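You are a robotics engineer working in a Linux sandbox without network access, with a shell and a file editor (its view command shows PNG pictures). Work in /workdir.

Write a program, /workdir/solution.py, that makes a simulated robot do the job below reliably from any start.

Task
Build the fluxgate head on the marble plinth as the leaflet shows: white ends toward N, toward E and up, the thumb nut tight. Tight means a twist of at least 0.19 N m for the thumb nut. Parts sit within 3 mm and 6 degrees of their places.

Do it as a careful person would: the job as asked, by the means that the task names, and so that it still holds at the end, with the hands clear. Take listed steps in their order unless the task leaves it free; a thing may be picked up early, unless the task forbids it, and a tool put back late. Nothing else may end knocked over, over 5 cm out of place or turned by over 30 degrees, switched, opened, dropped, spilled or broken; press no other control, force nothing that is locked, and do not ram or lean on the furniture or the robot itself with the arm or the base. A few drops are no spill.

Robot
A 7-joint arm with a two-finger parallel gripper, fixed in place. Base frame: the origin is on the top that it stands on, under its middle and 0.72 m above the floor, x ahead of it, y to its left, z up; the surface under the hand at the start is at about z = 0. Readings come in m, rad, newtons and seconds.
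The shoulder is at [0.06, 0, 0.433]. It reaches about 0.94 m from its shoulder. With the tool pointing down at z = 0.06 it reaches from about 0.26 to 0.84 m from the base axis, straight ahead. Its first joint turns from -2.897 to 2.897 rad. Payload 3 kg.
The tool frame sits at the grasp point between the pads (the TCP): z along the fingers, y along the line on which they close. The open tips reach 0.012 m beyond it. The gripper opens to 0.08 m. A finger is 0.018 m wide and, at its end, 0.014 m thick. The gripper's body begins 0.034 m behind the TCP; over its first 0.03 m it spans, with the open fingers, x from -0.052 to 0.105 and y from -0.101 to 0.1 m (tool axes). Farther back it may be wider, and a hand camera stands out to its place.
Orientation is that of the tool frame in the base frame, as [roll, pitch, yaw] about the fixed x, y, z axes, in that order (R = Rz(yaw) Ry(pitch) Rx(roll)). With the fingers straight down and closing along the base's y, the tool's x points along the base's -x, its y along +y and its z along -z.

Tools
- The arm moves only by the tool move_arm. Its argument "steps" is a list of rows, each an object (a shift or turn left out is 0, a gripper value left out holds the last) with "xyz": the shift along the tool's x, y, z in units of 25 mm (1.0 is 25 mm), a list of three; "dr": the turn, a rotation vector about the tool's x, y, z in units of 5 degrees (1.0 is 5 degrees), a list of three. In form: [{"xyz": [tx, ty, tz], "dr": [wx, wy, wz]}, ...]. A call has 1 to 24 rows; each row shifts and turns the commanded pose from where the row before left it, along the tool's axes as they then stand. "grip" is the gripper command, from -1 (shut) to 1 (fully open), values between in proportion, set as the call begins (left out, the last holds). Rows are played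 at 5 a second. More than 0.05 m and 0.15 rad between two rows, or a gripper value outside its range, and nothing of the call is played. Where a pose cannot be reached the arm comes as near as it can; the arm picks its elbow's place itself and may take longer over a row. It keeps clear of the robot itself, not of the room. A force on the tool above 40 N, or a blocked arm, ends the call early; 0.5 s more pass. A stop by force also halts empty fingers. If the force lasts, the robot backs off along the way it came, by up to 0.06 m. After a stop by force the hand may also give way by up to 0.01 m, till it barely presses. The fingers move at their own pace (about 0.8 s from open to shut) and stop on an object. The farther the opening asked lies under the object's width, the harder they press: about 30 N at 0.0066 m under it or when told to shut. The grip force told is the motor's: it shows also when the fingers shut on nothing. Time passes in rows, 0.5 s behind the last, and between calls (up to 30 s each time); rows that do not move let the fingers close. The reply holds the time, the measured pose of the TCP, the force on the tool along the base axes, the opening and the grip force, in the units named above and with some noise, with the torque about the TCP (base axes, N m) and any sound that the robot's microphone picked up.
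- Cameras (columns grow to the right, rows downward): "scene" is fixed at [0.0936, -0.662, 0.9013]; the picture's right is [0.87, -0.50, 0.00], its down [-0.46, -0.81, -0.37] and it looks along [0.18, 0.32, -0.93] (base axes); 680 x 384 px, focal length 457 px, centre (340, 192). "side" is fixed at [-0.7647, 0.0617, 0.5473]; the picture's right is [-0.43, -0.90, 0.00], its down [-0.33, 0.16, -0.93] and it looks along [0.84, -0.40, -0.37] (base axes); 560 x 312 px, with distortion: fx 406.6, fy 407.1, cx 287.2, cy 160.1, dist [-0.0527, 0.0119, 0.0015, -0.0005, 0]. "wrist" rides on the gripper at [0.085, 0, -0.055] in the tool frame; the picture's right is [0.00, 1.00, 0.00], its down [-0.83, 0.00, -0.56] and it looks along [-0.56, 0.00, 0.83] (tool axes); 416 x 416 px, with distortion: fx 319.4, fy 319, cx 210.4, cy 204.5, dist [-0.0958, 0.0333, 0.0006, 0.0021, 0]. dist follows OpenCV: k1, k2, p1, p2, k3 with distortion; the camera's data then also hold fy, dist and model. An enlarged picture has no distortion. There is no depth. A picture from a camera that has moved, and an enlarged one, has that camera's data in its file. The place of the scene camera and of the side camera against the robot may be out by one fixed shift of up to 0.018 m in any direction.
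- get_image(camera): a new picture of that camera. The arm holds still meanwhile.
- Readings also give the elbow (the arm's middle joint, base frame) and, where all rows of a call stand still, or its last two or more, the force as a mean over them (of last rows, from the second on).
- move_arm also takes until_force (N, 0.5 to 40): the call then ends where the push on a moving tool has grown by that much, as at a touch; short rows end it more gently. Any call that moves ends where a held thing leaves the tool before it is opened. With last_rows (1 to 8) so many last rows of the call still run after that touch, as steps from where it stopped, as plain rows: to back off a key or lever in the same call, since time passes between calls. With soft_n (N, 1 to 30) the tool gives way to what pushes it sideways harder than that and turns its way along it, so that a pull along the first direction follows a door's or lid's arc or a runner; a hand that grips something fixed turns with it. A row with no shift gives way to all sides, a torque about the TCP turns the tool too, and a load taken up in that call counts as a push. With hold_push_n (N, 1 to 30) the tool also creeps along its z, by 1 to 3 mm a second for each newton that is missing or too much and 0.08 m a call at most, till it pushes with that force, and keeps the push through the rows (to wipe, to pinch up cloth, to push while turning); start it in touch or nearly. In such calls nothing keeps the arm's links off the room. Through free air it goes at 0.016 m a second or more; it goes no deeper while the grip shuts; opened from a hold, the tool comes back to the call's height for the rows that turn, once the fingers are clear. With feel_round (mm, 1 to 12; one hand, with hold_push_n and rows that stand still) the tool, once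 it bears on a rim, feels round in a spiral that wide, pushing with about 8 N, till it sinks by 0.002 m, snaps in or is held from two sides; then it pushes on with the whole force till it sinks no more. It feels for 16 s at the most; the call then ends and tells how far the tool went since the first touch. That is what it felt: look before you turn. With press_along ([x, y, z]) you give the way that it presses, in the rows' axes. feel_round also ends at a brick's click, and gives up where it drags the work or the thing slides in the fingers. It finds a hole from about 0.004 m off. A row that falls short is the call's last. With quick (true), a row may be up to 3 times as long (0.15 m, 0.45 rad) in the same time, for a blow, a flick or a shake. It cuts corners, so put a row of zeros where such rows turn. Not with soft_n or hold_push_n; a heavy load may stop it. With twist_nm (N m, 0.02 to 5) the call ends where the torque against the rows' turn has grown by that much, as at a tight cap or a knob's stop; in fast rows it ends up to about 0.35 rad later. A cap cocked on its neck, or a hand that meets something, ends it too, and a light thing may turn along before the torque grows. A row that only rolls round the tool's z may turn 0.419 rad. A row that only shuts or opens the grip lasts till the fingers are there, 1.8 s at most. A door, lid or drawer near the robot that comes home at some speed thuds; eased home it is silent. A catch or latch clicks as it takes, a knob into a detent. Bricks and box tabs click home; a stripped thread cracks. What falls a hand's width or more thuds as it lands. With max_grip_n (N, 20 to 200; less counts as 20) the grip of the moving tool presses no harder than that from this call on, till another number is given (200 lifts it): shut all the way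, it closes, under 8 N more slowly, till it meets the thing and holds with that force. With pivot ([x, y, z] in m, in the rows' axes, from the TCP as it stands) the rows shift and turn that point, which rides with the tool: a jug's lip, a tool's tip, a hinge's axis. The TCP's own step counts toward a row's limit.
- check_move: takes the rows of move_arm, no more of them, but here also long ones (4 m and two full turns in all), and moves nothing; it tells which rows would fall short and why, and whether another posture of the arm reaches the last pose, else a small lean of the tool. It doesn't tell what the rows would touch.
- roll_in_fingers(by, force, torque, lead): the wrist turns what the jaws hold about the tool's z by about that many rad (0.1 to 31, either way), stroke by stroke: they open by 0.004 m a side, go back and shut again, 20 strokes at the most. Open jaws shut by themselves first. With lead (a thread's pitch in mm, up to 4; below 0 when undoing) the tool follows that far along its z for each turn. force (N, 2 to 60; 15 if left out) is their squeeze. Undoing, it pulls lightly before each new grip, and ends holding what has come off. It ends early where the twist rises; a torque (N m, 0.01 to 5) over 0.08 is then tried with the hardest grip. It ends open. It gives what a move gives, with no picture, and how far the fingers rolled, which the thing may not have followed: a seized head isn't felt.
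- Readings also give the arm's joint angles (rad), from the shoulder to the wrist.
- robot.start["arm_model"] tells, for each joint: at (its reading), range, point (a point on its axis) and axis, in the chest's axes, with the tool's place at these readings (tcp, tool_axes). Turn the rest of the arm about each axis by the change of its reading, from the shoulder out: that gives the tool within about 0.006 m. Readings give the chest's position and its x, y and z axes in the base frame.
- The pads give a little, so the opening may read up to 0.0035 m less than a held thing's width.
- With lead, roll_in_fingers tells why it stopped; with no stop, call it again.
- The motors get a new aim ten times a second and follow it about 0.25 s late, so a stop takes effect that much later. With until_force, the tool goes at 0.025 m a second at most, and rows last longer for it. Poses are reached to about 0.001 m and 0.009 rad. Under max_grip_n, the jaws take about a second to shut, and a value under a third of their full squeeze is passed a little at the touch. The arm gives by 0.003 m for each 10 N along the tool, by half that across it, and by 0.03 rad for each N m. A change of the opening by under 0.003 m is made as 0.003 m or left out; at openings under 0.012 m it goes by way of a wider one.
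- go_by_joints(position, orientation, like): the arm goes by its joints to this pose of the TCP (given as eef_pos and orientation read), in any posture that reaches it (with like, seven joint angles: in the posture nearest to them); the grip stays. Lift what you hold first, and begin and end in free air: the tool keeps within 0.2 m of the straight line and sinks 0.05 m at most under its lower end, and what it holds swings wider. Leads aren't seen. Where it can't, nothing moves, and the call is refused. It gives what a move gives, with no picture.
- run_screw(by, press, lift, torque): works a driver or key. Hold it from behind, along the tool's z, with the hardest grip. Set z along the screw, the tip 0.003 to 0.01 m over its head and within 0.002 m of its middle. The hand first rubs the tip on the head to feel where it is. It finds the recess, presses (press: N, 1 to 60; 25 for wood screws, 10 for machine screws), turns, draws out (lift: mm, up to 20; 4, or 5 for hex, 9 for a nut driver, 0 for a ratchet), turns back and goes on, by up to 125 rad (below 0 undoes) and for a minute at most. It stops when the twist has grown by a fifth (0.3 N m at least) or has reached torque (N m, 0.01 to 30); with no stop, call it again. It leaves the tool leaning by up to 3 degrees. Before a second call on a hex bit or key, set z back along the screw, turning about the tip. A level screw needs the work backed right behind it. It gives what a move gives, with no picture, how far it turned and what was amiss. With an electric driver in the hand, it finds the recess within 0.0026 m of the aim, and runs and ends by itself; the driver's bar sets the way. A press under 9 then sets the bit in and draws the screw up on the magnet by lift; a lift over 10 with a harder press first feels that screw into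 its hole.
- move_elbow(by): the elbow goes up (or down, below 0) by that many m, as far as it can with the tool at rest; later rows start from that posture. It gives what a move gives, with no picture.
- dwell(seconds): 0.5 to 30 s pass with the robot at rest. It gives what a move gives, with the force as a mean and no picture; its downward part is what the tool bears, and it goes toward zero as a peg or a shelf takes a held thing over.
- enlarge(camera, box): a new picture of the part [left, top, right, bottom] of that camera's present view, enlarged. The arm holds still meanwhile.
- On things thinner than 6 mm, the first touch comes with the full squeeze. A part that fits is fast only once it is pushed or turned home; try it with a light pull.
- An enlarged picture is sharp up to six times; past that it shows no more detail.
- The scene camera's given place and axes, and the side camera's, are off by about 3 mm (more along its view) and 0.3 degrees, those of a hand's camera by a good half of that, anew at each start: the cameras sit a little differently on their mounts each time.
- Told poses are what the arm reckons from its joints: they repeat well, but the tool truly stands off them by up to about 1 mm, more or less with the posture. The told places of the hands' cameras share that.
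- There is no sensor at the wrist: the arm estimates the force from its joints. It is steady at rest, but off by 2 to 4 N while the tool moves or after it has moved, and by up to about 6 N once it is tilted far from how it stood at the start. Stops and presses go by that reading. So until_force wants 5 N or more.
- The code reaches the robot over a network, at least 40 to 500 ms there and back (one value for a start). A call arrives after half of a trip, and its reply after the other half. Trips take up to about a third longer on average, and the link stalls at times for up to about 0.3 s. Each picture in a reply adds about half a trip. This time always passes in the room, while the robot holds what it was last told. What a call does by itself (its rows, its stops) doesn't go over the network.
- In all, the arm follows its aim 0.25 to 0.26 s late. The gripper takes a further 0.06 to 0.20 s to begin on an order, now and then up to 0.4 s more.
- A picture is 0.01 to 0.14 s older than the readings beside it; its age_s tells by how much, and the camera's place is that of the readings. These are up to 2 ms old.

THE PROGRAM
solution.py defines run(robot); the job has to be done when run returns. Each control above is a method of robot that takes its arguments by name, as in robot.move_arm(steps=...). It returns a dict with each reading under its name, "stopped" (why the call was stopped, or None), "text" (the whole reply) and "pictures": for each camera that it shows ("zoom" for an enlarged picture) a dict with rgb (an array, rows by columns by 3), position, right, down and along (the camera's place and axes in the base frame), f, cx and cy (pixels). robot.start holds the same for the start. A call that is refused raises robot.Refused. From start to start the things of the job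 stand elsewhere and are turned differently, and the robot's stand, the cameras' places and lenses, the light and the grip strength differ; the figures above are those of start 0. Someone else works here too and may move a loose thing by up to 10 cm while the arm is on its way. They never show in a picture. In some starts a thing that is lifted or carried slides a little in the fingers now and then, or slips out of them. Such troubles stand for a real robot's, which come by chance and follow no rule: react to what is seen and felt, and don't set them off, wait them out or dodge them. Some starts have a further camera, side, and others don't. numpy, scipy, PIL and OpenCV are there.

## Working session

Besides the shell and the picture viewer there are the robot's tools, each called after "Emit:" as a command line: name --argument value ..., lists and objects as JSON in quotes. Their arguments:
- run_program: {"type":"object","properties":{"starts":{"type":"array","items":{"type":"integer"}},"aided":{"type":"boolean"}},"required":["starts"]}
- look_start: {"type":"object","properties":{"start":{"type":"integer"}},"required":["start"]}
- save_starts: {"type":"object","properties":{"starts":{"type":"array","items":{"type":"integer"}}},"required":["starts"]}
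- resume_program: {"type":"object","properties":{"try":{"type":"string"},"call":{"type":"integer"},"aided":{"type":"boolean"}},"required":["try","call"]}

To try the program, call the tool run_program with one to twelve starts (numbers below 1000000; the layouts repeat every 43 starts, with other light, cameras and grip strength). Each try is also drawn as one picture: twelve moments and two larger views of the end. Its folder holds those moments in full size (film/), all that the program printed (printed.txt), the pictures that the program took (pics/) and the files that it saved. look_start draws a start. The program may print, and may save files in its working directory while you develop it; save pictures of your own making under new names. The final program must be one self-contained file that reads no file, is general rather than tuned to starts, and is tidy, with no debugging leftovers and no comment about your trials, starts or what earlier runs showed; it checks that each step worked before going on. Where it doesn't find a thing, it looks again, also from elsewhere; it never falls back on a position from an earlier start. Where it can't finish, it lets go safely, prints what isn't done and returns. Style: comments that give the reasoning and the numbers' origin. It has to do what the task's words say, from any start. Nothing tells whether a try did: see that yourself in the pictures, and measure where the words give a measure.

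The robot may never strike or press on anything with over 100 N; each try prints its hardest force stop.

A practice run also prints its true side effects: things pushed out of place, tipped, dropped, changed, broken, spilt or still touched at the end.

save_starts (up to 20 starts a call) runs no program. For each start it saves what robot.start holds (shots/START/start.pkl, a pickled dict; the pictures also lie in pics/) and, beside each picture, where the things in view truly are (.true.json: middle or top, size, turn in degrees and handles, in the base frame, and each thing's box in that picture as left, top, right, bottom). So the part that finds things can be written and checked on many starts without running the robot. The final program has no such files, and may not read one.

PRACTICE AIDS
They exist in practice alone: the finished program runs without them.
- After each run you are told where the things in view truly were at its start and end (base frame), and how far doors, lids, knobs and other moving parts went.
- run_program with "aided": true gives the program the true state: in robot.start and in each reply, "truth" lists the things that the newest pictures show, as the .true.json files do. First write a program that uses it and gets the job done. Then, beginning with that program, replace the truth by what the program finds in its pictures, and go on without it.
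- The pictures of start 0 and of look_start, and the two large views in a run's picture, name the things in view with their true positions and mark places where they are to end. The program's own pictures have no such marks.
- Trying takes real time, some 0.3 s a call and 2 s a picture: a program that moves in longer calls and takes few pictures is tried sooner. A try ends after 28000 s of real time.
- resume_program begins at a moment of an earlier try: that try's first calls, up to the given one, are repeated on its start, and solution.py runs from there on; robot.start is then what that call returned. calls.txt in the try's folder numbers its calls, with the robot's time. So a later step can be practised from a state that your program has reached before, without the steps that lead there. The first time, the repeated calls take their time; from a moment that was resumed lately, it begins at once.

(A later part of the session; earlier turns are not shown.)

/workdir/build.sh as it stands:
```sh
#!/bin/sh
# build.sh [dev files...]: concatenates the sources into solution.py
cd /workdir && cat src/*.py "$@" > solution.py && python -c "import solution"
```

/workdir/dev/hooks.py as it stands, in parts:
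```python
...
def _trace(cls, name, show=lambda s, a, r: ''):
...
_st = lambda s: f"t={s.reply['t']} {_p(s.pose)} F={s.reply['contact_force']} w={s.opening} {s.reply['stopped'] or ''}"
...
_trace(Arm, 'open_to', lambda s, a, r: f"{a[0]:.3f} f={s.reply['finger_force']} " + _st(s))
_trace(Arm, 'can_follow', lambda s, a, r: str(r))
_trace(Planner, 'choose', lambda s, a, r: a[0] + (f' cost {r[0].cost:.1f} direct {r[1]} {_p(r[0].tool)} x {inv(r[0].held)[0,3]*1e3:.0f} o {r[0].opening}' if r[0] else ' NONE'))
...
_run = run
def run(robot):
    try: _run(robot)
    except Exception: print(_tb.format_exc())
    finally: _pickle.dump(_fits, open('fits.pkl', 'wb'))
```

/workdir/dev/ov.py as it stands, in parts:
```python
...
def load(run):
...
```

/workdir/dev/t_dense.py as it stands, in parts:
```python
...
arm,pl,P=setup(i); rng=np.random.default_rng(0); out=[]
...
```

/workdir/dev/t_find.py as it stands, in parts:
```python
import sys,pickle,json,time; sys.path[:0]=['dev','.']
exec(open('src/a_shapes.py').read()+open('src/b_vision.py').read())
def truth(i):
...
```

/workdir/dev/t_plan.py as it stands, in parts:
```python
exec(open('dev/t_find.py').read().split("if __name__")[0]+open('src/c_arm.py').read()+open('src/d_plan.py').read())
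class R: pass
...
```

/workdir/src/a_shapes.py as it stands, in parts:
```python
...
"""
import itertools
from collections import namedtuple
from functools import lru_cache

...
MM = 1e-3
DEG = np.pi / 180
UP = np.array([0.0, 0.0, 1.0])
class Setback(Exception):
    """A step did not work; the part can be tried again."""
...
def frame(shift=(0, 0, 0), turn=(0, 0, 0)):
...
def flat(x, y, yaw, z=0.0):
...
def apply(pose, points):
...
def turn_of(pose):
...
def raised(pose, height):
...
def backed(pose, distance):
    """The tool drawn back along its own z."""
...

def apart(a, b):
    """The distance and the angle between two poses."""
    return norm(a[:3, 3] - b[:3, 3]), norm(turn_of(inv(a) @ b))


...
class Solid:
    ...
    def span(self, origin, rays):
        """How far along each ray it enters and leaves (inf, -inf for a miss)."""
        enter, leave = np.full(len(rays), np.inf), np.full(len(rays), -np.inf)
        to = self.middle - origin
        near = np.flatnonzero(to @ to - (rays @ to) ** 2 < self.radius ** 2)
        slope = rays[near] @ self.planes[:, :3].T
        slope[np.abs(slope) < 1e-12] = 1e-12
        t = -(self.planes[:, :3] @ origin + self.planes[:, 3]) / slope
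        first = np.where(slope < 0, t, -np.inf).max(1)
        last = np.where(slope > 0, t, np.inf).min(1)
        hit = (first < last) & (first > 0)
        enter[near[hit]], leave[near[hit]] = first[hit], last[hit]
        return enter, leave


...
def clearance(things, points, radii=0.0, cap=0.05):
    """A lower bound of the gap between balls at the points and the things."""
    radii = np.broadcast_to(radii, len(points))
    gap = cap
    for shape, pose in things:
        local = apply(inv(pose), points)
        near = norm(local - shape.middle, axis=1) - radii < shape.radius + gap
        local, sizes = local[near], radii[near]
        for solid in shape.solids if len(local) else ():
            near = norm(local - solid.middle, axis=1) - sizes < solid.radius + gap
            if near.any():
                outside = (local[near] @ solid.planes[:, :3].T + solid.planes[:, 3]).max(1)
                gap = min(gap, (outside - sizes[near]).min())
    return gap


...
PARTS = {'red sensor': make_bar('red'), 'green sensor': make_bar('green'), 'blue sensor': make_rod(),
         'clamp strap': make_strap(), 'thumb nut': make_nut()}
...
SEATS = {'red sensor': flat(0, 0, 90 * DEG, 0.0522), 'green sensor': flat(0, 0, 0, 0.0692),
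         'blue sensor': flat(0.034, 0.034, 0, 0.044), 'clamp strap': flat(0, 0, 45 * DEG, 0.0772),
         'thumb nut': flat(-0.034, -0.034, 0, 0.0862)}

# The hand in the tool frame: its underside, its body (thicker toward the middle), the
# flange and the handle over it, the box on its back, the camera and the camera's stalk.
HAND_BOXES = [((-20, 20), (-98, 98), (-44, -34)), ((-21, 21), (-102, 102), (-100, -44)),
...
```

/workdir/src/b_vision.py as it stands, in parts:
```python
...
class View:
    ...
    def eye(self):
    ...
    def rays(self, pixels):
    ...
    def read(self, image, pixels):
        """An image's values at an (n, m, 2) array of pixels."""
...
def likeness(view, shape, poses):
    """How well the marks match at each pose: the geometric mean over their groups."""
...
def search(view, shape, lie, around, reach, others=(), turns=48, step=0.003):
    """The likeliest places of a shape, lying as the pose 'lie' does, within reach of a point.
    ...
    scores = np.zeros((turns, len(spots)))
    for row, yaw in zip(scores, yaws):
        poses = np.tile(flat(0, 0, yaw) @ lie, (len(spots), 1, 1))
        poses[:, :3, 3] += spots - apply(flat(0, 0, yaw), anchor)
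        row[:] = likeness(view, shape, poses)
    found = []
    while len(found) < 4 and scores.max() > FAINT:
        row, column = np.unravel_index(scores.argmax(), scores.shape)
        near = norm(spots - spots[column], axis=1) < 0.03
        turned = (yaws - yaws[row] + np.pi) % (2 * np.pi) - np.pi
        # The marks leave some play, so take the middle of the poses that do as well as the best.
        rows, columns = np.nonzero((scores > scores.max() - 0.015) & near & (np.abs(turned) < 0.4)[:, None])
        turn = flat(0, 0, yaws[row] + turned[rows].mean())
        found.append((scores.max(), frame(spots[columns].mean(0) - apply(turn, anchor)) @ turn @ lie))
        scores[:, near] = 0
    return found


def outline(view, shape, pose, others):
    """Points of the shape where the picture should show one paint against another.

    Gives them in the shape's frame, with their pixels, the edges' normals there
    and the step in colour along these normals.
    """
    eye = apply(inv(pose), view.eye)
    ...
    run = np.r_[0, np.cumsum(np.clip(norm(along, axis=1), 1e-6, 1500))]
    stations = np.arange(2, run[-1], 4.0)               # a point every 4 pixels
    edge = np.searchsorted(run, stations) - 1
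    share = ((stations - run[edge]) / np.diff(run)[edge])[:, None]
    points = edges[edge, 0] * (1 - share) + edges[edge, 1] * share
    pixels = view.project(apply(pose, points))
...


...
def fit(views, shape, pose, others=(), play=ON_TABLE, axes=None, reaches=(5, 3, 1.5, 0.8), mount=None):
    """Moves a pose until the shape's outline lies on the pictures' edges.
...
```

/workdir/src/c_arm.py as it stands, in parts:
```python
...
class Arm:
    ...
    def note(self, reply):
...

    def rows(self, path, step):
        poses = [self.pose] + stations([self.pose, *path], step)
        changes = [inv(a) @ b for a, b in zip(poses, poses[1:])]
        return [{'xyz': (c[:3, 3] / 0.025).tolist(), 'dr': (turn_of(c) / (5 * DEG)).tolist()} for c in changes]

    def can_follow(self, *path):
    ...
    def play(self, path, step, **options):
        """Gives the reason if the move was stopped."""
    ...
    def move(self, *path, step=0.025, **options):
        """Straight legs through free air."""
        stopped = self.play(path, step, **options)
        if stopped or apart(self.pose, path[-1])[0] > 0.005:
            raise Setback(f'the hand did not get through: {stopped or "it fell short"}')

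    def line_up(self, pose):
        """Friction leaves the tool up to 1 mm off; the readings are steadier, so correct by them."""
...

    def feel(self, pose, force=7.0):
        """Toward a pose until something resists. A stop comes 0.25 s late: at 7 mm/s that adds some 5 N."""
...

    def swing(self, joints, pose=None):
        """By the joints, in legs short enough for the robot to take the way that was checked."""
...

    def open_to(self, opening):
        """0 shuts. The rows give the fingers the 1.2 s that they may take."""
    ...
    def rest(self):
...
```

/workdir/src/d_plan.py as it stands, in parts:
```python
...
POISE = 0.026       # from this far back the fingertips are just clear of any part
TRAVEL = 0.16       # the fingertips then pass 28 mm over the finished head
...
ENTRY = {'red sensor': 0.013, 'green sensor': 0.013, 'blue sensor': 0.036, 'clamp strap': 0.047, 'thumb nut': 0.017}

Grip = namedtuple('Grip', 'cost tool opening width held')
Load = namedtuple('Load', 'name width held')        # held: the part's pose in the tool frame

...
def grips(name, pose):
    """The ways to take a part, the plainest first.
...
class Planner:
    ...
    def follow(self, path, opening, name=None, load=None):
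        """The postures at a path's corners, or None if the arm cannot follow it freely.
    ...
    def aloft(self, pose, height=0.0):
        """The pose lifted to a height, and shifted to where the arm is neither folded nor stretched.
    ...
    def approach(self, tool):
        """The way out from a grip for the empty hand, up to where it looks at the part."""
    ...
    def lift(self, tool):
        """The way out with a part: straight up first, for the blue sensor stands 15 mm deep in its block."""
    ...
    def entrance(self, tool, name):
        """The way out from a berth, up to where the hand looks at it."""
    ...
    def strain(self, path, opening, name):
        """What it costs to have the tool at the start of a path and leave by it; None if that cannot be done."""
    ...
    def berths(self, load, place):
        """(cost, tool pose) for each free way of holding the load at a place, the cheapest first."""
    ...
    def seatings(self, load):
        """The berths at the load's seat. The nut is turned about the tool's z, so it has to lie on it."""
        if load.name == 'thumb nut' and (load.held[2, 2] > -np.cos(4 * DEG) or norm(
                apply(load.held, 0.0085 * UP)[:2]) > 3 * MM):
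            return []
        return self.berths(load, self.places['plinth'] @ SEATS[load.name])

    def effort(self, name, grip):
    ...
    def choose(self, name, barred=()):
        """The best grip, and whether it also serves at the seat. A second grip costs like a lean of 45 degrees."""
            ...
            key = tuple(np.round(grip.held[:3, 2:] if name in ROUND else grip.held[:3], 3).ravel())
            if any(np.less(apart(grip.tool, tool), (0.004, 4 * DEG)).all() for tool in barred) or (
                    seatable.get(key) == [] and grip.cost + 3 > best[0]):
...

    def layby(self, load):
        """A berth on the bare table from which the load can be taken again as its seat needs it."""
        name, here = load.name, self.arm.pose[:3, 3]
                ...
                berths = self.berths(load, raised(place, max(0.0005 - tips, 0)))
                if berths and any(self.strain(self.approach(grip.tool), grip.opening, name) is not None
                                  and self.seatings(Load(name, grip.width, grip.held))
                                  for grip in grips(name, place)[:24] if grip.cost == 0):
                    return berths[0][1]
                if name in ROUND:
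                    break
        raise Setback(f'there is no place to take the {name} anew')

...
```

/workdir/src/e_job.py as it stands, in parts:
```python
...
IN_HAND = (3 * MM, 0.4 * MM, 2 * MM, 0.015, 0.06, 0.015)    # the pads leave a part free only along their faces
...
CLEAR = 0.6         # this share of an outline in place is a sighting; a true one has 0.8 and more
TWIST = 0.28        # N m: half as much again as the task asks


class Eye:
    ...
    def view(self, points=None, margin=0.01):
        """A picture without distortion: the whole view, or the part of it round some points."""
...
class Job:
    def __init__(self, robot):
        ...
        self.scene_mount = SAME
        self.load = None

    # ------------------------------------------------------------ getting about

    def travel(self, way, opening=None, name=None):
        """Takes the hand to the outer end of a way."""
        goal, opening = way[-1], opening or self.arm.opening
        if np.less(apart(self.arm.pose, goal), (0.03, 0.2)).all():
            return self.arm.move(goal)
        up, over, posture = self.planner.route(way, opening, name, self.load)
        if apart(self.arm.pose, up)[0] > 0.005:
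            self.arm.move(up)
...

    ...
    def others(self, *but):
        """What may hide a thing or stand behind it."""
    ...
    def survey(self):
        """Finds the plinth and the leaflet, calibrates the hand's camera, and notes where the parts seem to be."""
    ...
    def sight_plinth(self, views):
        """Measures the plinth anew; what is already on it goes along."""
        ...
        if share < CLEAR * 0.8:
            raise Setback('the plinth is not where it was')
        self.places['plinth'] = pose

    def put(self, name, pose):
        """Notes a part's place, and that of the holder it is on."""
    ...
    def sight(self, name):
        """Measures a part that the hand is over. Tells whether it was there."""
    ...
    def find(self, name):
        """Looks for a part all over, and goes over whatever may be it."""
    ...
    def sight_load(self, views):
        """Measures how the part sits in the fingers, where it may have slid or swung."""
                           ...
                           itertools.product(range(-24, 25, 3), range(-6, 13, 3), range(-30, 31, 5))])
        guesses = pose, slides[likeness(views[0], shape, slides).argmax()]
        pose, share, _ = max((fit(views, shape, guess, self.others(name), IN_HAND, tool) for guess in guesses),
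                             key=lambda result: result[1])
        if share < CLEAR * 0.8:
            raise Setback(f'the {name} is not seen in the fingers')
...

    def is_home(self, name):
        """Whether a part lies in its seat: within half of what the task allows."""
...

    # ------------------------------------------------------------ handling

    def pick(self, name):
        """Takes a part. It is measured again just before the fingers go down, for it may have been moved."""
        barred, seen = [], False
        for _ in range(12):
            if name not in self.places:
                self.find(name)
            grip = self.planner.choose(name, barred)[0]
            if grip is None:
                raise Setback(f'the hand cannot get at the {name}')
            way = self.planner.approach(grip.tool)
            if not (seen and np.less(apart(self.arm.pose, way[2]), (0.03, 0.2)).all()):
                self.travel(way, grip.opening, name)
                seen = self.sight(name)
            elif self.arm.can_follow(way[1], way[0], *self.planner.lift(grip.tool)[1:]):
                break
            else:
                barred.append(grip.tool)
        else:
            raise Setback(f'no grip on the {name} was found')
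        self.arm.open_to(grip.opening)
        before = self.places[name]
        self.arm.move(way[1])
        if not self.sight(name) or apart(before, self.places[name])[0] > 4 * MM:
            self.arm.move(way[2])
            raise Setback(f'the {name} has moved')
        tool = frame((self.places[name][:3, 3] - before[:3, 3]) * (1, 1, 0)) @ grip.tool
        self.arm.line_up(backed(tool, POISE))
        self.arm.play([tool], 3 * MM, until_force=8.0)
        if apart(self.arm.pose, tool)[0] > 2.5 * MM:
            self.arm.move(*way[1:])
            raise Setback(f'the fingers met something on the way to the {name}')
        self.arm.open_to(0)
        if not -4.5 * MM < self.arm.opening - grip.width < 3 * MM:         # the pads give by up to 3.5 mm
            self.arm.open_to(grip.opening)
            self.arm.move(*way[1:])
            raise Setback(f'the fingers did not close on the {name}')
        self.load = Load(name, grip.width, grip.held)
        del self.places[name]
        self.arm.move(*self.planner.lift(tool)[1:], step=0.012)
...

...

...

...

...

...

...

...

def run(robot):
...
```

View /workdir/pics/v.png

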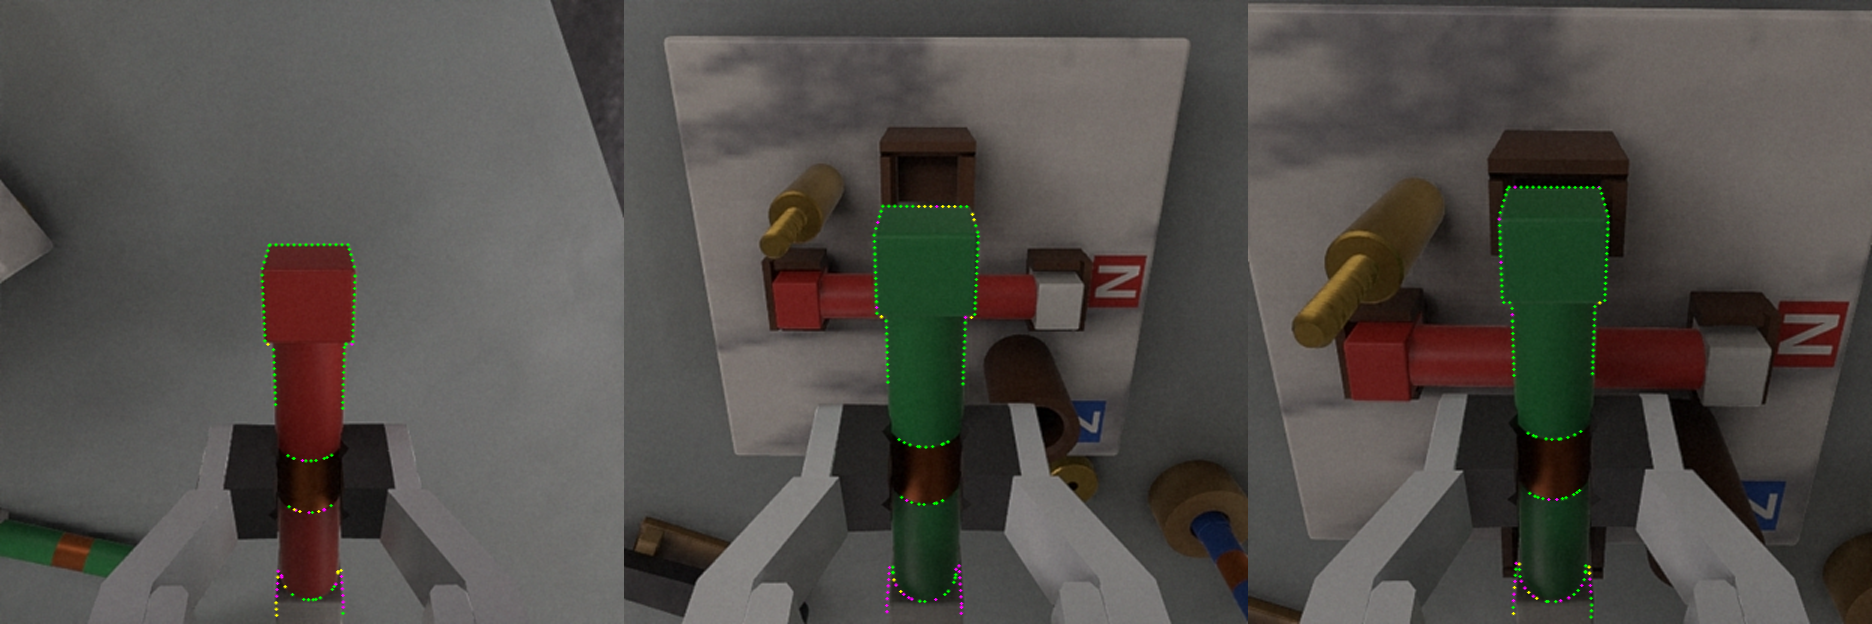

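```bash
cd /workdir && python - <<'EOF'
p='src/a_shapes.py'; s=open(p).read()
s=s.replace("import itertools\n","import itertools\nimport re\n")
s=s.replace('''def apart(a, b):
    """The distance and the angle between two poses."""
    return norm(a[:3, 3] - b[:3, 3]), norm(turn_of(inv(a) @ b))
''','''def near(a, b, distance, turn=np.inf):
    return norm(a[:3, 3] - b[:3, 3]) < distance and norm(turn_of(inv(a) @ b)) < turn
''')
s=s.replace("near = np.flatnonzero(to @ to","close = np.flatnonzero(to @ to").replace("slope = rays[near] @","slope = rays[close] @").replace("enter[near[hit]], leave[near[hit]]","enter[close[hit]], leave[close[hit]]")
s=s.replace("""        near = norm(local - shape.middle, axis=1) - radii < shape.radius + gap
        local, sizes = local[near], radii[near]
        for solid in shape.solids if len(local) else ():
            near = norm(local - solid.middle, axis=1) - sizes < solid.radius + gap
            if near.any():
                outside = (local[near] @ solid.planes[:, :3].T + solid.planes[:, 3]).max(1)
                gap = min(gap, (outside - sizes[near]).min())
""","""        close = norm(local - shape.middle, axis=1) - radii < shape.radius + gap
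        local, sizes = local[close], radii[close]
        for solid in shape.solids if len(local) else ():
            close = norm(local - solid.middle, axis=1) - sizes < solid.radius + gap
            if close.any():
                outside = (local[close] @ solid.planes[:, :3].T + solid.planes[:, 3]).max(1)
                gap = min(gap, (outside - sizes[close]).min())
""")
open(p,'w').write(s)

p='src/b_vision.py'; s=open(p).read()
s=s.replace("near = norm(spots - spots[column], axis=1) < 0.03","close = norm(spots - spots[column], axis=1) < 0.03").replace("& near & (np.abs","& close & (np.abs").replace("scores[:, near] = 0","scores[:, close] = 0")
s=s.replace("""    stations = np.arange(2, run[-1], 4.0)               # a point every 4 pixels
    edge = np.searchsorted(run, stations) - 1
    share = ((stations - run[edge]) / np.diff(run)[edge])[:, None]
""","""    stops = np.arange(2, run[-1], 4.0)                  # a point every 4 pixels
    edge = np.searchsorted(run, stops) - 1
    share = ((stops - run[edge]) / np.diff(run)[edge])[:, None]
""")
open(p,'w').write(s)

p='src/c_arm.py'; s=open(p).read()
s=s.replace("if stopped or apart(self.pose, path[-1])[0] > 0.005:","if stopped or not near(self.pose, path[-1], 0.005):")
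a=s.index("    def line_up("); b=s.index("    def swing(")
s=s[:a]+'''    def feel(self, *path, force=7.0):
        """Along a path until something resists. A stop comes 0.25 s late: at 7 mm/s that adds some 5 N."""
        return self.play(path, 1.4 * MM, until_force=force)

    def feel_round(self):
        """Presses down lightly and lets the robot seek the opening in a spiral."""
        self.note(self.robot.move_arm(steps=[{}] * 5, hold_push_n=8, feel_round=4,
                                      press_along=(-self.pose[2, :3]).tolist()))

    def roll(self, by, **options):
        """Turns the thumb nut stroke by stroke, with all the squeeze that the fingers have."""
        return self.note(self.robot.roll_in_fingers(by=by, force=60, lead=np.sign(by) * PITCH / MM, **options))

'''+s[b:]
s=s.replace('''    def rows(self, path, step):
''','''    def rows(self, path, step):
        """From the measured pose, so that each move makes up for what friction left over from the last."""
''')
open(p,'w').write(s)

p='src/a_shapes.py'; s=open(p).read()
s=s.replace("""         'thumb nut': flat(-0.034, -0.034, 0, 0.0862)}
""","""         'thumb nut': flat(-0.034, -0.034, 0, 0.0862)}
# The nut slides 7 mm down the stud's plain tip; the last 6 mm are M6 thread.
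THREAD, PITCH = 6 * MM, 1 * MM
""")
open(p,'w').write(s)

p='src/d_plan.py'; s=open(p).read()
s=s.replace("""any(np.less(apart(grip.tool, tool), (0.004, 4 * DEG)).all() for tool in barred)""","""any(near(grip.tool, tool, 0.004, 4 * DEG) for tool in barred)""")
s=s.replace('''        """The berths at the load's seat. The nut is turned about the tool's z, so it has to lie on it."""
        if load.name == 'thumb nut' and (load.held[2, 2] > -np.cos(4 * DEG) or norm(
                apply(load.held, 0.0085 * UP)[:2]) > 3 * MM):
            return []
        return self.berths(load, self.places['plinth'] @ SEATS[load.name])
''','''        """The berths at the load's seat. The nut has to lie on the tool's z, and the wrist needs room to turn it."""
        seat = self.places['plinth'] @ SEATS[load.name]
        if load.name != 'thumb nut':
            return self.berths(load, seat)
        if load.held[2, 2] > -np.cos(4 * DEG) or norm(apply(load.held, 0.0085 * UP)[:2]) > 3 * MM:
            return []
        return [(cost, tool) for cost, tool in self.berths(load, seat)
                if self.follow([tool, tool @ flat(0, 0, FIRST_TURN)], load.width, load.name)]
''')
s=s.replace("""
Grip = namedtuple(""","""FIRST_TURN = 1.5    # rad: the nut is turned so far onto its thread before the fingers first open

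Grip = namedtuple(""")
s=s.replace('''    def layby(self, load):
        """A berth on the bare table from which the load can be taken again as its seat needs it."""''','''    def layby(self, load, anew):
        """A berth on the bare table; with anew, one from which the load can be taken as its seat needs it."""''')
s=s.replace("""                if berths and any(self.strain(self.approach(grip.tool), grip.opening, name) is not None
                                  and self.seatings(Load(name, grip.width, grip.held))
                                  for grip in grips(name, place)[:24] if grip.cost == 0):
""","""                if berths and (not anew or any(
                        self.strain(self.approach(grip.tool), grip.opening, name) is not None
                        and self.seatings(Load(name, grip.width, grip.held))
                        for grip in grips(name, place)[:24] if grip.cost == 0)):
""")
s=s.replace("there is no place to take the {name} anew","there is no place to lay the {name} down")
open(p,'w').write(s)

p='src/e_job.py'; s=open(p).read()
s=s.replace("if np.less(apart(self.arm.pose, goal), (0.03, 0.2)).all():","if near(self.arm.pose, goal, 0.03, 0.2):")
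s=s.replace("if apart(self.arm.pose, up)[0] > 0.005:","if not near(self.arm.pose, up, 0.005):")
s=s.replace("TWIST = 0.28        # N m: half as much again as the task asks\n","TIGHT = 0.19        # N m, as the task asks\nTWIST = 0.3         # N m: what the nut gets, for the wrist reads a twist only to about 0.05 N m\n")
s=s.replace("""        self.load = None

    # ------------------------------------------------------------ getting about""","""        self.load = None
        self.seated = []        # the parts that are in their seats

    # ------------------------------------------------------------ getting about""")
s=s.replace("""            raise Setback('the plinth is not where it was')
        self.places['plinth'] = pose
""","""            raise Setback('the plinth is not where it was')
        self.places['plinth'] = pose
        self.places.update({name: pose @ SEATS[name] for name in self.seated})
""")
s=s.replace("""        guesses = pose, slides[likeness(views[0], shape, slides).argmax()]
        pose, share, _ = max((fit(views, shape, guess, self.others(name), IN_HAND, tool) for guess in guesses),
                             key=lambda result: result[1])
""","""        pose, share, _ = fit(views, shape, pose, self.others(name), IN_HAND, tool)
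        if share < 0.8:
            slid, better, _ = fit(views, shape, slides[likeness(views[0], shape, slides).argmax()],
                                  self.others(name), IN_HAND, tool)
            if better > share + 0.08:
                pose, share = slid, better
""")
a=s.index("    # ------------------------------------------------------------ handling")
s=s[:a]+'''    # ------------------------------------------------------------ handling

    def reach(self, name):
        """Takes the hand over a part and gives a grip on it, chosen by what the hand's camera sees there."""
        barred, seen = [], False
        for _ in range(12):
            if name not in self.places:
                self.find(name)
            grip = self.planner.choose(name, barred)[0]
            if grip is None:
                break
            way = self.planner.approach(grip.tool)
            if not (seen and near(self.arm.pose, way[2], 0.03, 0.2)):
                self.travel(way, grip.opening, name)
                seen = self.sight(name)
            elif self.arm.can_follow(way[1], way[0], *self.planner.lift(grip.tool)[1:]):
                return grip
            else:
                barred.append(grip.tool)
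        raise Setback(f'the hand cannot get at the {name}')

    def pick(self, name):
        """Takes a part. It is measured again just before the fingers go down, for it may have been moved."""
        grip = self.reach(name)
        way, before = self.planner.approach(grip.tool), self.places[name]
        self.arm.open_to(grip.opening)
        self.arm.move(way[1])
        if not self.sight(name) or not near(before, self.places[name], 4 * MM):
            self.arm.move(way[2])
            raise Setback(f'the {name} has moved')
        tool = frame((self.places[name][:3, 3] - before[:3, 3]) * (1, 1, 0)) @ grip.tool
        self.arm.move(backed(tool, POISE - 0.004))
        self.arm.play([backed(tool, POISE - 0.007), tool], 3 * MM, until_force=8.0)
        if not near(self.arm.pose, tool, 2.5 * MM):
            self.arm.move(*way[1:])
            raise Setback(f'the fingers met something on the way to the {name}')
        self.arm.open_to(0)
        if not self.holds(grip.width):
            self.arm.open_to(grip.opening)
            self.arm.move(*way[1:])
            raise Setback(f'the fingers did not close on the {name}')
        # The pads centre the part along y; along x and z it lies off by as much as the hand did.
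        self.load = Load(name, grip.width, frame((inv(self.arm.pose) @ tool)[:3, 3] * (1, 0, 1)) @ grip.held)
        del self.places[name]
        self.arm.move(*self.planner.lift(tool)[1:], step=0.012)
        self.arm.rest()
        self.sight_load([self.eye.view(apply(self.arm.pose @ self.load.held, PARTS[name].corners), 0.02)])

    def holds(self, width):
        return -4.5 * MM < self.arm.opening - width < 3 * MM        # the pads give by up to 3.5 mm

    def release(self, way):
        name, width, held = self.load
        self.places[name] = self.arm.pose @ held
        self.arm.open_to(width + 0.005)
        self.load = None
        self.arm.move(*way[1:], step=0.012)

    def set_aside(self, anew=True):
        """Lays the load on the table, as a rule to take it again in a better grip."""
        tool, name = self.planner.layby(self.load, anew), self.load.name
        way = self.planner.entrance(tool, name)
        self.travel(way, self.load.width, name)
        self.arm.move(raised(tool, 0.008))
        self.arm.feel(raised(tool, -0.003), force=6.0)
        self.release(way)

    def aim(self, tool):
        """Measures the load and the plinth in the same pictures, and corrects the tool's berth by that."""
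        name, _, held = self.load
        spot = inv(self.places['plinth']) @ tool @ held
        self.arm.rest()
        corners = np.vstack([apply(pose @ held, PARTS[name].corners) for pose in (self.arm.pose, tool)])
        views = [self.eye.view(), self.eye.view(corners)]
        self.sight_load(views)
        self.sight_plinth(views)
        aimed = self.places['plinth'] @ spot @ inv(self.load.held)
        if not near(aimed, tool, 4 * MM, 4 * DEG):
            raise Setback(f'the {name} has slid in the fingers, or the plinth has been moved')
        return aimed

    def seat(self, tool):
        """Brings the load into its seat, with the tool in the given berth, and lets go."""
        name = self.load.name
        self.travel(self.planner.entrance(tool, name), self.load.width, name)
        tool = self.aim(tool)
        self.arm.move(raised(tool, ENTRY[name] + 0.012), raised(tool, ENTRY[name] + 0.004))
        tool = self.aim(tool)
        self.arm.move(raised(tool, ENTRY[name]))
        if not (self.thread(tool) if name == 'thumb nut' else self.lower(tool)):
            self.arm.move(raised(tool, ENTRY[name]), step=0.005)
            raise Setback(f'the {name} did not go in')
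        self.release(self.planner.entrance(tool, name))

    def lower(self, tool):
        """Lowers the load till it bears, and tells whether that is at the berth.

        Every rim is at least 7 mm higher. On one, the robot feels for the opening;
        the strap has two in a row, the blue sensor and the stud.
        """
        for tries in (2, 1, 0):
            here = self.arm.pose[2, 3] - tool[2, 3]
            self.arm.feel(raised(tool, here - 0.002), raised(tool, -0.004))
            if self.arm.pose[2, 3] - tool[2, 3] < 3 * MM:
                return self.holds(self.load.width)
            if tries:
                self.arm.feel_round()
                if self.arm.pose[2, 3] - tool[2, 3] > here - 0.002 and tries == 1:
                    break
                tool = frame((self.arm.pose[:3, 3] - tool[:3, 3]) * (1, 1, 0)) @ tool
        return False

    def thread(self, tool):
        """Slides the nut down to the thread and turns it on under a light push, till it stands a light pull."""
        if not self.lower(raised(tool, THREAD)):
            return False
        self.arm.play([self.arm.pose @ flat(0, 0, FIRST_TURN)], 0.025, hold_push_n=5)
        height = self.arm.pose[2, 3]
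        self.arm.feel(raised(self.arm.pose, 0.005), force=5.0)
        return self.arm.pose[2, 3] - height < 3 * MM and self.holds(self.load.width)

    def tighten(self):
        """Runs the nut down from where the fingers are round it, and checks the twist at which it stops."""
        left = 2 * np.pi * THREAD / PITCH - FIRST_TURN
        for _ in range(8):
            # One turn to spare. No call may end just as the nut bears, for then the next feels no rise.
            stopped = self.arm.roll(left - 15 if left > 25 else max(left, 0) + 2 * np.pi, torque=TWIST) or ''
            left -= abs(self.arm.reply['fingers rolled'])
            slipped = re.search(r'about ([\\d.]+) N m', stopped)
            twist = TWIST if 'rose to the torque' in stopped else float(slipped[1]) if slipped else 0
            if twist > TIGHT + 0.03 and left < 2 * np.pi:
                return
            if stopped or left < 0:         # it stuck too soon or the fingers slipped: back a little, and anew
                self.arm.roll(-1.0)
                left = max(left + 1, 0)
        raise Setback('the thumb nut did not come tight')
'''
open(p,'w').write(s)
EOF
```

```text
(no output)
```

```bash
cd /workdir && python - <<'EOF'
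p='src/e_job.py'; s=open(p).read()
a=s.index("    def lower(self, tool):"); b=s.index("    def thread(self, tool):")
s=s[:a]+'''    def lower(self, tool):
        """Lowers the load till it bears, and tells whether that is at the berth.

        A part that has missed its seat stays at least 4 mm higher. There the robot feels
        for the opening; the strap passes two in a row, the blue sensor and the stud.
        """
        def height():
            return self.arm.pose[2, 3] - tool[2, 3]

        for _ in range(2):
            self.arm.feel(raised(tool, height() - 0.002), raised(tool, -0.004))
            rim = height()
            if rim < 2.5 * MM or not self.holds(self.load.width):
                break
            self.arm.feel_round()
            if height() > rim - 2 * MM:
                break
            tool = raised(self.arm.pose, -height())
        return height() < 2.5 * MM and self.holds(self.load.width)

'''+s[b:]
s=s.replace("""            raise Setback(f'the {name} did not go in')
        self.release(""","""            raise Setback(f'the {name} did not go in')
        if name == 'thumb nut':
            self.tighten()
        self.release(""")
s=s.replace("self.arm.open_to(width + 0.005)\n        self.load = None","self.arm.open_to(max(width + 0.005, self.arm.opening))\n        self.load = None")
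s+='''
    # ------------------------------------------------------------ the steps

    def take_stock(self):
        """After a setback: notes whether the load is gone, and then takes the fingers up."""
        self.arm.rest()
        if self.load and not self.holds(self.load.width):
            self.load = None
            self.arm.play([raised(self.arm.pose, 0.03)], 0.01)

    def install(self, name):
        for _ in range(8):
            try:
                if not self.load:
                    self.pick(name)
                berths = self.planner.seatings(self.load)
                if not berths:
                    self.set_aside()
                    continue
                self.seat(berths[0][1])
                if name == 'thumb nut' or self.is_home(name):       # the nut's check is its twist at full depth
                    self.seated.append(name)
                    return
                print(f'Once more: the {name} is not in its seat.')
            except Setback as setback:
                print(f'Once more: {setback}.')
                self.take_stock()
        raise Setback(f'the {name} could not be put in')

    def withdraw(self):
        """Lets go of what is still held, and takes the hand well clear."""
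        self.take_stock()
        if self.load:
            try:
                self.set_aside(anew=False)
            except Setback:
                self.arm.feel(raised(self.arm.pose, -self.arm.pose[2, 3]), force=6.0)
                self.arm.open_to(self.load.width + 0.005)
        self.arm.play([self.planner.aloft(self.arm.pose, TRAVEL + 0.04)], 0.025)


def run(robot):
    job = Job(robot)
    try:
        job.survey()
        for name in PARTS:
            job.install(name)
    except (Setback, robot.Refused) as setback:
        print(f'Stopped: {setback}.')
    job.withdraw()
    missing = [name for name in PARTS if name not in job.seated]
    print(f'Not done: {", ".join(missing)}.' if missing else 'The head is built and the thumb nut is tight.')
'''
open(p,'w').write(s)
p='dev/hooks.py'; s=open(p).read()
s=s.replace("_trace(Arm, 'can_follow'","_trace(Arm, 'feel_round', lambda s, a, r: _st(s))\n_trace(Arm, 'roll', lambda s, a, r: f\"by {a[0]:.1f} rolled {s.reply.get('fingers rolled')} strokes {s.reply.get('strokes')} \" + _st(s))\n_trace(Job, 'lower', lambda s, a, r: f'=== {r} h {(s.arm.pose[2,3]-a[0][2,3])*1e3:.1f}')\n_trace(Job, 'thread', lambda s, a, r: f'=== {r}')\n_trace(Arm, 'can_follow'")
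s=s.replace("""{s.reply['stopped'] or ''}\"""","""{(s.reply['stopped'] or '')[:110]}{' HEARD ' + str(s.reply['heard']) if s.reply.get('heard') else ''}\"""")
s=s.replace("""    try: _run(robot)""","""    import sys as _sys, io as _io
    _out = _sys.stdout; _log = open('trace.txt', 'w')
    class _Tee:
        buf = ''
        def write(self, t):
            _log.write(t); self.buf += t
            while '\\n' in self.buf:
                l, self.buf = self.buf.split('\\n', 1)
                if l.startswith(('Once', 'Stopped', 'Not done', 'The head', 'Traceback', '  File', 'feel_round', 'set_aside', 'find ')) or 'Error' in l or 'HEARD' in l: _out.write(l[:200] + '\\n')
        def flush(self): _log.flush()
    _sys.stdout = _Tee()
    try: _run(robot)""")
s=s.replace("finally: _pickle.dump(_fits, open('fits.pkl', 'wb'))","finally: _pickle.dump(_fits, open('fits.pkl', 'wb')); _log.close(); _sys.stdout = _out; print(f'real {_time.time()-_T0:.0f}s')")
open(p,'w').write(s)
EOF
grep -n "apart" src/*.py dev/t_plan.py dev/t_why.py dev/t_dense.py; ./build.sh dev/hooks.py
```

```text
src/a_shapes.py:79:    """Poses along straight legs through the path, no more than a step and a turn apart."""
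src/a_shapes.py:352:    """Points on the boxes' faces, at most a step (mm) apart."""
```

Emit:
run_program --starts '[1,5,8,11]'

```text
start 1: the program ran to its end; ended at 442 s after 204 calls; force stops 0; side effects: none; picture: runs/018_start1/film.png
truly, at the start (base frame, m): marble plinth middle [0.643, 0.069, 0.05], turned -176.0 degrees; fluxgate sensor middle [0.602, 0.222, 0.008], turned -54.0 degrees; fluxgate sensor middle [0.503, 0.055, 0.008], turned -103.0 degrees; fluxgate sensor middle [0.682, 0.271, 0.043], turned 3.0 degrees; clamp strap middle [0.793, 0.248, 0.019], turned 56.0 degrees; thumb nut middle [0.807, 0.12, 0.007], turned -95.0 degrees; leaflet middle [0.651, 0.465, 0.133], turned 3.0 degrees
truly, at the end (base frame, m): marble plinth middle [0.642, 0.07, 0.05], turned -175.0 degrees; fluxgate sensor middle [0.642, 0.07, 0.052], turned -85.0 degrees; fluxgate sensor middle [0.642, 0.069, 0.069], turned -175.0 degrees; fluxgate sensor middle [0.611, 0.033, 0.082], turned -15.0 degrees; clamp strap middle [0.64, 0.068, 0.082], turned -130.0 degrees; thumb nut middle [0.673, 0.107, 0.093], turned -101.0 degrees; sensor block middle [0.682, 0.271, 0.01], turned 3.0 degrees; strap rest middle [0.791, 0.246, 0.007], turned 56.0 degrees; leaflet middle [0.651, 0.465, 0.133], turned 3.0 degrees
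Once more: the red sensor has moved.
find === red sensor  real 79s
feel_round t=133.0 [642.0, 69.4, 74.2] yaw -175.7 tilt 0.4 F=[-0.2, 1.9, 0.3] w=0.0131 stopped in row 5: it sank and bears again, or is held from two sides; the commanded pose is now the measured o
The head is built and the thumb nut is tight.
real 902s

start 5: the program ran to its end; ended at 554 s after 191 calls; force stops 0; side effects: none; picture: runs/018_start5/film.png
truly, at the start (base frame, m): marble plinth middle [0.438, 0.507, 0.05], turned 151.0 degrees; fluxgate sensor middle [0.264, 0.394, 0.008], turned 142.0 degrees; fluxgate sensor middle [0.139, 0.475, 0.008], turned 166.0 degrees; fluxgate sensor middle [0.269, 0.567, 0.043], turned 39.0 degrees; clamp strap middle [0.414, 0.739, 0.019], turned 111.0 degrees; thumb nut middle [0.293, 0.465, 0.007], turned 0.0 degrees
truly, at the end (base frame, m): marble plinth middle [0.438, 0.506, 0.05], turned 151.0 degrees; fluxgate sensor middle [0.438, 0.506, 0.052], turned -120.0 degrees; fluxgate sensor middle [0.438, 0.507, 0.069], turned 151.0 degrees; fluxgate sensor middle [0.391, 0.494, 0.082], turned 23.0 degrees; clamp strap middle [0.436, 0.506, 0.082], turned -165.0 degrees; thumb nut middle [0.484, 0.519, 0.093], turned -27.0 degrees; sensor block middle [0.269, 0.567, 0.01], turned 39.0 degrees; strap rest middle [0.414, 0.737, 0.007], turned 111.0 degrees
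feel_round t=207.3 [438.2, 506.8, 92.7] yaw 15.3 tilt 37.2 F=[-0.1, 0.1, 1.3] w=0.0255 stopped in row 5: it sank and bears again, or is held from two sides; the commanded pose is now the measured o
Once more: the hand did not get through: it fell short.
Once more: there is no free way for the arm.
Once more: there is no free way for the arm.
Once more: there is no free way for the arm.
Once more: there is no free way for the arm.
Once more: there is no free way for the arm.
Once more: there is no free way for the arm.
Once more: there is no free way for the arm.
Stopped: the thumb nut could not be put in.
Not done: thumb nut.
real 1057s

start 8: the program ran to its end; ended at 466 s after 206 calls; force stops 0; side effects: none; picture: runs/018_start8/film.png
truly, at the start (base frame, m): marble plinth middle [0.204, 0.352, 0.05], turned -81.0 degrees; fluxgate sensor middle [0.336, 0.156, 0.008], turned -10.0 degrees; fluxgate sensor middle [0.287, 0.107, 0.008], turned -22.0 degrees; fluxgate sensor middle [0.296, 0.499, 0.043], turned 89.0 degrees; clamp strap middle [0.36, 0.565, 0.019], turned 163.0 degrees; thumb nut middle [0.251, 0.577, 0.007], turned 90.0 degrees; leaflet middle [-0.012, 0.536, 0.133], turned 68.0 degrees; sensor block middle [0.296, 0.499, 0.01], turned 89.0 degrees; strap rest middle [0.362, 0.564, 0.007], turned 163.0 degrees
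truly, at the end (base frame, m): marble plinth middle [0.203, 0.352, 0.05], turned -80.0 degrees; fluxgate sensor middle [0.204, 0.352, 0.052], turned 10.0 degrees; fluxgate sensor middle [0.204, 0.352, 0.069], turned -80.0 degrees; fluxgate sensor middle [0.243, 0.324, 0.082], turned 84.0 degrees; clamp strap middle [0.206, 0.351, 0.082], turned -35.0 degrees; thumb nut middle [0.164, 0.38, 0.093], turned 86.0 degrees; leaflet middle [-0.012, 0.536, 0.133], turned 68.0 degrees; sensor block middle [0.296, 0.499, 0.01], turned 89.0 degrees; strap rest middle [0.362, 0.564, 0.007], turned 163.0 degrees
find === red sensor  real 60s
find === green sensor  real 145s
The head is built and the thumb nut is tight.
real 808s

start 11: the program ran to its end; ended at 452 s after 209 calls; force stops 0; side effects: none; picture: runs/018_start11/film.png
truly, at the start (base frame, m): marble plinth middle [0.569, 0.142, 0.05], turned -82.0 degrees; fluxgate sensor middle [0.499, -0.037, 0.008], turned -171.0 degrees; fluxgate sensor middle [0.355, 0.0, 0.008], turned -67.0 degrees; fluxgate sensor middle [0.765, 0.06, 0.043], turned 25.0 degrees; clamp strap middle [0.82, 0.187, 0.019], turned 60.0 degrees; thumb nut middle [0.632, -0.072, 0.007], turned 0.0 degrees; leaflet middle [0.522, 0.373, 0.133], turned 1.0 degrees; sensor block middle [0.765, 0.06, 0.01], turned 25.0 degrees
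truly, at the end (base frame, m): marble plinth middle [0.569, 0.142, 0.05], turned -82.0 degrees; fluxgate sensor middle [0.569, 0.142, 0.052], turned 8.0 degrees; fluxgate sensor middle [0.569, 0.142, 0.069], turned -82.0 degrees; fluxgate sensor middle [0.607, 0.113, 0.082], turned 30.0 degrees; clamp strap middle [0.571, 0.141, 0.082], turned -37.0 degrees; thumb nut middle [0.531, 0.171, 0.093], turned 45.0 degrees; leaflet middle [0.522, 0.373, 0.133], turned 1.0 degrees; sensor block middle [0.765, 0.06, 0.01], turned 25.0 degrees; strap rest middle [0.819, 0.185, 0.007], turned 60.0 degrees
Once more: the red sensor is not seen in the fingers.
Once more: the green sensor has moved.
find === green sensor  real 147s
The head is built and the thumb nut is tight.
real 840s
```

```bash
cd /workdir && ls runs/018_start5; grep -n "=== \|!!\|^roll\|^choose\|feel_round" runs/018_start5/trace.txt | cut -c1-210; echo; tail -n 60 runs/018_start5/trace.txt | grep -v "^   fit" | head -n 30 | cut -c1-220
```

```text
calls.txt
film
film.png
fits.pkl
pics
printed.txt
solution.py
trace.txt
16:survey ===   real 36s
17:choose red sensor cost 0.0 direct True [263.5, 394.6, 13.5] yaw -36.7 tilt 0.0 x 0 o 0.028
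23:choose red sensor cost 0.0 direct True [264.3, 393.6, 13.3] yaw -37.6 tilt 0.0 x -0 o 0.028
37:pick === red sensor  real 66s
52:lower === True h -0.2
55:seat ===   real 99s
58:is_home === red sensor True real 102s
59:install === red sensor  real 102s
60:choose green sensor cost 0.0 direct True [136.7, 473.3, 13.5] yaw -15.0 tilt 0.0 x 0 o 0.028
66:choose green sensor cost 0.0 direct True [139.4, 474.5, 13.2] yaw -13.7 tilt 0.0 x 0 o 0.028
79:pick === green sensor  real 132s
93:lower === True h -0.4
96:seat ===   real 166s
99:is_home === green sensor True real 169s
100:install === green sensor  real 169s
101:choose blue sensor cost 0.0 direct True [271.4, 565.1, 72.0] yaw 0.0 tilt 0.0 x 0 o 0.03
109:choose blue sensor cost 0.0 direct True [269.4, 566.4, 72.0] yaw 0.0 tilt 0.0 x -0 o 0.03
123:pick === blue sensor  real 199s
136:lower === True h -0.5
139:seat ===   real 243s
142:is_home === blue sensor True real 246s
143:install === blue sensor  real 246s
144:choose clamp strap cost 1.6 direct True [414.6, 734.0, 29.4] yaw -70.0 tilt 24.0 x -0 o 0.04
151:choose clamp strap cost 2.3 direct True [414.1, 737.1, 29.7] yaw -68.8 tilt 35.0 x 0 o 0.04
169:pick === clamp strap  real 282s
181:feel_round t=207.3 [438.2, 506.8, 92.7] yaw 15.3 tilt 37.2 F=[-0.1, 0.1, 1.3] w=0.0255 stopped in row 5: it sank and bears again, or is held from two sides; the commanded pose is now the measured o
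183:lower === True h -0.2
186:seat ===   real 347s
189:is_home === clamp strap True real 350s
190:install === clamp strap  real 350s
191:choose thumb nut cost 0.0 direct True [293.6, 464.0, 15.0] yaw 45.0 tilt 0.0 x -0 o 0.04
196:choose thumb nut cost 0.0 direct True [292.8, 465.3, 15.0] yaw 45.0 tilt 0.0 x -0 o 0.04
208:pick === thumb nut  real 387s
220:lower === True h 0.6
223:thread === True
224:roll by 21.2 rolled 19.199 strokes 7 t=326.6 [483.9, 519.4, 104.2] yaw 104.1 tilt 1.1 F=[1.2, -0.2, -1.8] w=0.0385 
225:roll by 23.3 rolled 15.708 strokes 6 t=392.1 [483.8, 519.5, 101.2] yaw 103.1 tilt 0.8 F=[1.0, 1.1, -0.2] w=0.0385 
226:roll by 7.6 rolled 1.117 strokes 3 t=416.6 [483.9, 519.3, 100.7] yaw -162.4 tilt 0.9 F=[0.1, 0.6, 0.9] w=0.0385 the twist at the wrist rose to the torque asked for
229:!! seat: the hand did not get through: it fell short
231:choose thumb nut cost 0.0 direct True [482.7, 519.1, 101.4] yaw 135.0 tilt 0.0 x 0 o 0.04
232:!! pick: there is no free way for the arm
234:choose thumb nut cost 0.0 direct True [482.7, 519.1, 101.4] yaw 135.0 tilt 0.0 x 0 o 0.04
235:!! pick: there is no free way for the arm
237:choose thumb nut cost 0.0 direct True [482.7, 519.1, 101.4] yaw 135.0 tilt 0.0 x 0 o 0.04
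238:!! pick: there is no free way for the arm
240:choose thumb nut cost 0.0 direct True [482.7, 519.1, 101.4] yaw 135.0 tilt 0.0 x 0 o 0.04
241:!! pick: there is no free way for the arm
243:choose thumb nut cost 0.0 direct True [482.7, 519.1, 101.4] yaw 135.0 tilt 0.0 x 0 o 0.04
244:!! pick: there is no free way for the arm
246:choose thumb nut cost 0.0 direct True [482.7, 519.1, 101.4] yaw 135.0 tilt 0.0 x 0 o 0.04
247:!! pick: there is no free way for the arm
249:choose thumb nut cost 0.0 direct True [482.7, 519.1, 101.4] yaw 135.0 tilt 0.0 x 0 o 0.04
250:!! pick: there is no free way for the arm
252:!! install: the thumb nut could not be put in

choose thumb nut cost 0.0 direct True [292.8, 465.3, 15.0] yaw 45.0 tilt 0.0 x -0 o 0.04
can_follow True
open_to 0.040 f=0.1 t=227.1 [293.3, 463.8, 90.4] yaw 44.8 tilt 0.1 F=[0.3, 1.5, -0.5] w=0.0403 
play err [-0.2, -0.1, -0.9] t=228.4 [292.6, 465.2, 40.1] yaw 45.3 tilt 0.1 F=[1.0, 0.6, -0.7] w=0.0403 
candidates thumb nut 1.00@[292, 464, 0]
play err [-0.2, -0.0, 0.3] t=231.0 [292.5, 465.4, 37.3] yaw 44.8 tilt 0.1 F=[1.3, 0.6, -0.2] w=0.0403 
play err [-0.1, 0.3, -0.4] t=233.5 [292.6, 465.7, 14.6] yaw 44.8 tilt 0.1 F=[0.6, 0.4, -0.3] w=0.0403 
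open_to 0.000 f=39.0 t=235.5 [292.6, 465.7, 14.7] yaw 45.3 tilt 0.1 F=[0.7, 0.8, -0.4] w=0.0244 
play err [0.4, -1.2, 1.0] t=237.6 [293.1, 464.2, 91.0] yaw 44.8 tilt 0.4 F=[0.2, 0.6, -1.1] w=0.0244 
sight_load held [0.2, -0.18, 14.57] x [0.706, 0.708, 0.008] z [0.01, 0.001, -1.0]
pick === thumb nut  real 387s
play err [-0.1, 0.4, -0.6] t=242.2 [293.0, 464.6, 159.4] yaw 44.8 tilt 0.3 F=[0.7, 0.5, -1.1] w=0.0244 
swing dq 0.02 q [0.9, 0.7, -0.0, 1.7, 0.0, 0.7, -2.8] t=244.1 [482.9, 519.3, 156.9] yaw 31.0 tilt 0.5 F=[0.3, 0.3, -0.6] w=0.0244 
sight_load held [0.42, 0.32, 14.44] x [0.706, 0.709, 0.003] z [0.007, -0.002, -1.0]
play err [-0.2, 0.1, -0.6] t=247.6 [483.4, 519.3, 121.1] yaw 31.0 tilt 0.4 F=[0.9, 1.2, 0.0] w=0.0244 
sight_load held [1.05, 0.12, 14.35] x [0.706, 0.709, 0.004] z [0.004, 0.002, -1.0]
play err [-0.1, 0.2, 0.7] t=250.7 [483.3, 519.3, 118.2] yaw 30.5 tilt 0.6 F=[0.5, 0.9, 0.4] w=0.0244 
play err [0.7, 0.3, 4.6] t=253.5 [484.1, 519.4, 107.1] yaw 31.0 tilt 0.4 F=[1.6, 1.3, 0.1] w=0.0244 stopped in row 10: the force on the tool changed by as much as was asked; the commanded pose now lies on the r
lower === True h 0.6
play err [0.0, -0.2, -0.2] t=257.4 [484.1, 519.2, 106.9] yaw -54.6 tilt 0.3 F=[0.2, -0.6, 6.8] w=0.0244 
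play err [0.0, 0.0, -5.0] t=258.6 [484.1, 519.2, 106.9] yaw -54.6 tilt 0.3 F=[0.6, 2.5, 1.0] w=0.0244 stopped in row 2: the force on the tool changed by as much as was asked; the commanded pose now lies on the ro
thread === True
roll by 21.2 rolled 19.199 strokes 7 t=326.6 [483.9, 519.4, 104.2] yaw 104.1 tilt 1.1 F=[1.2, -0.2, -1.8] w=0.0385 
roll by 23.3 rolled 15.708 strokes 6 t=392.1 [483.8, 519.5, 101.2] yaw 103.1 tilt 0.8 F=[1.0, 1.1, -0.2] w=0.0385 
roll by 7.6 rolled 1.117 strokes 3 t=416.6 [483.9, 519.3, 100.7] yaw -162.4 tilt 0.9 F=[0.1, 0.6, 0.9] w=0.0385 the twist at the wrist rose to the torque asked for
open_to 0.038 f=0.1 t=418.1 [483.9, 519.3, 100.7] yaw -162.4 tilt 0.9 F=[0.1, 0.6, 0.8] w=0.0385 
play err [0.7, -0.1, -43.6] t=426.0 [484.1, 519.0, 113.9] yaw 75.2 tilt 0.4 F=[1.1, 1.0, 0.1] w=0.0385 
!! seat: the hand did not get through: it fell short
Once more: the hand did not get through: it fell short.
choose thumb nut cost 0.0 direct True [482.7, 519.1, 101.4] yaw 135.0 tilt 0.0 x 0 o 0.04
```

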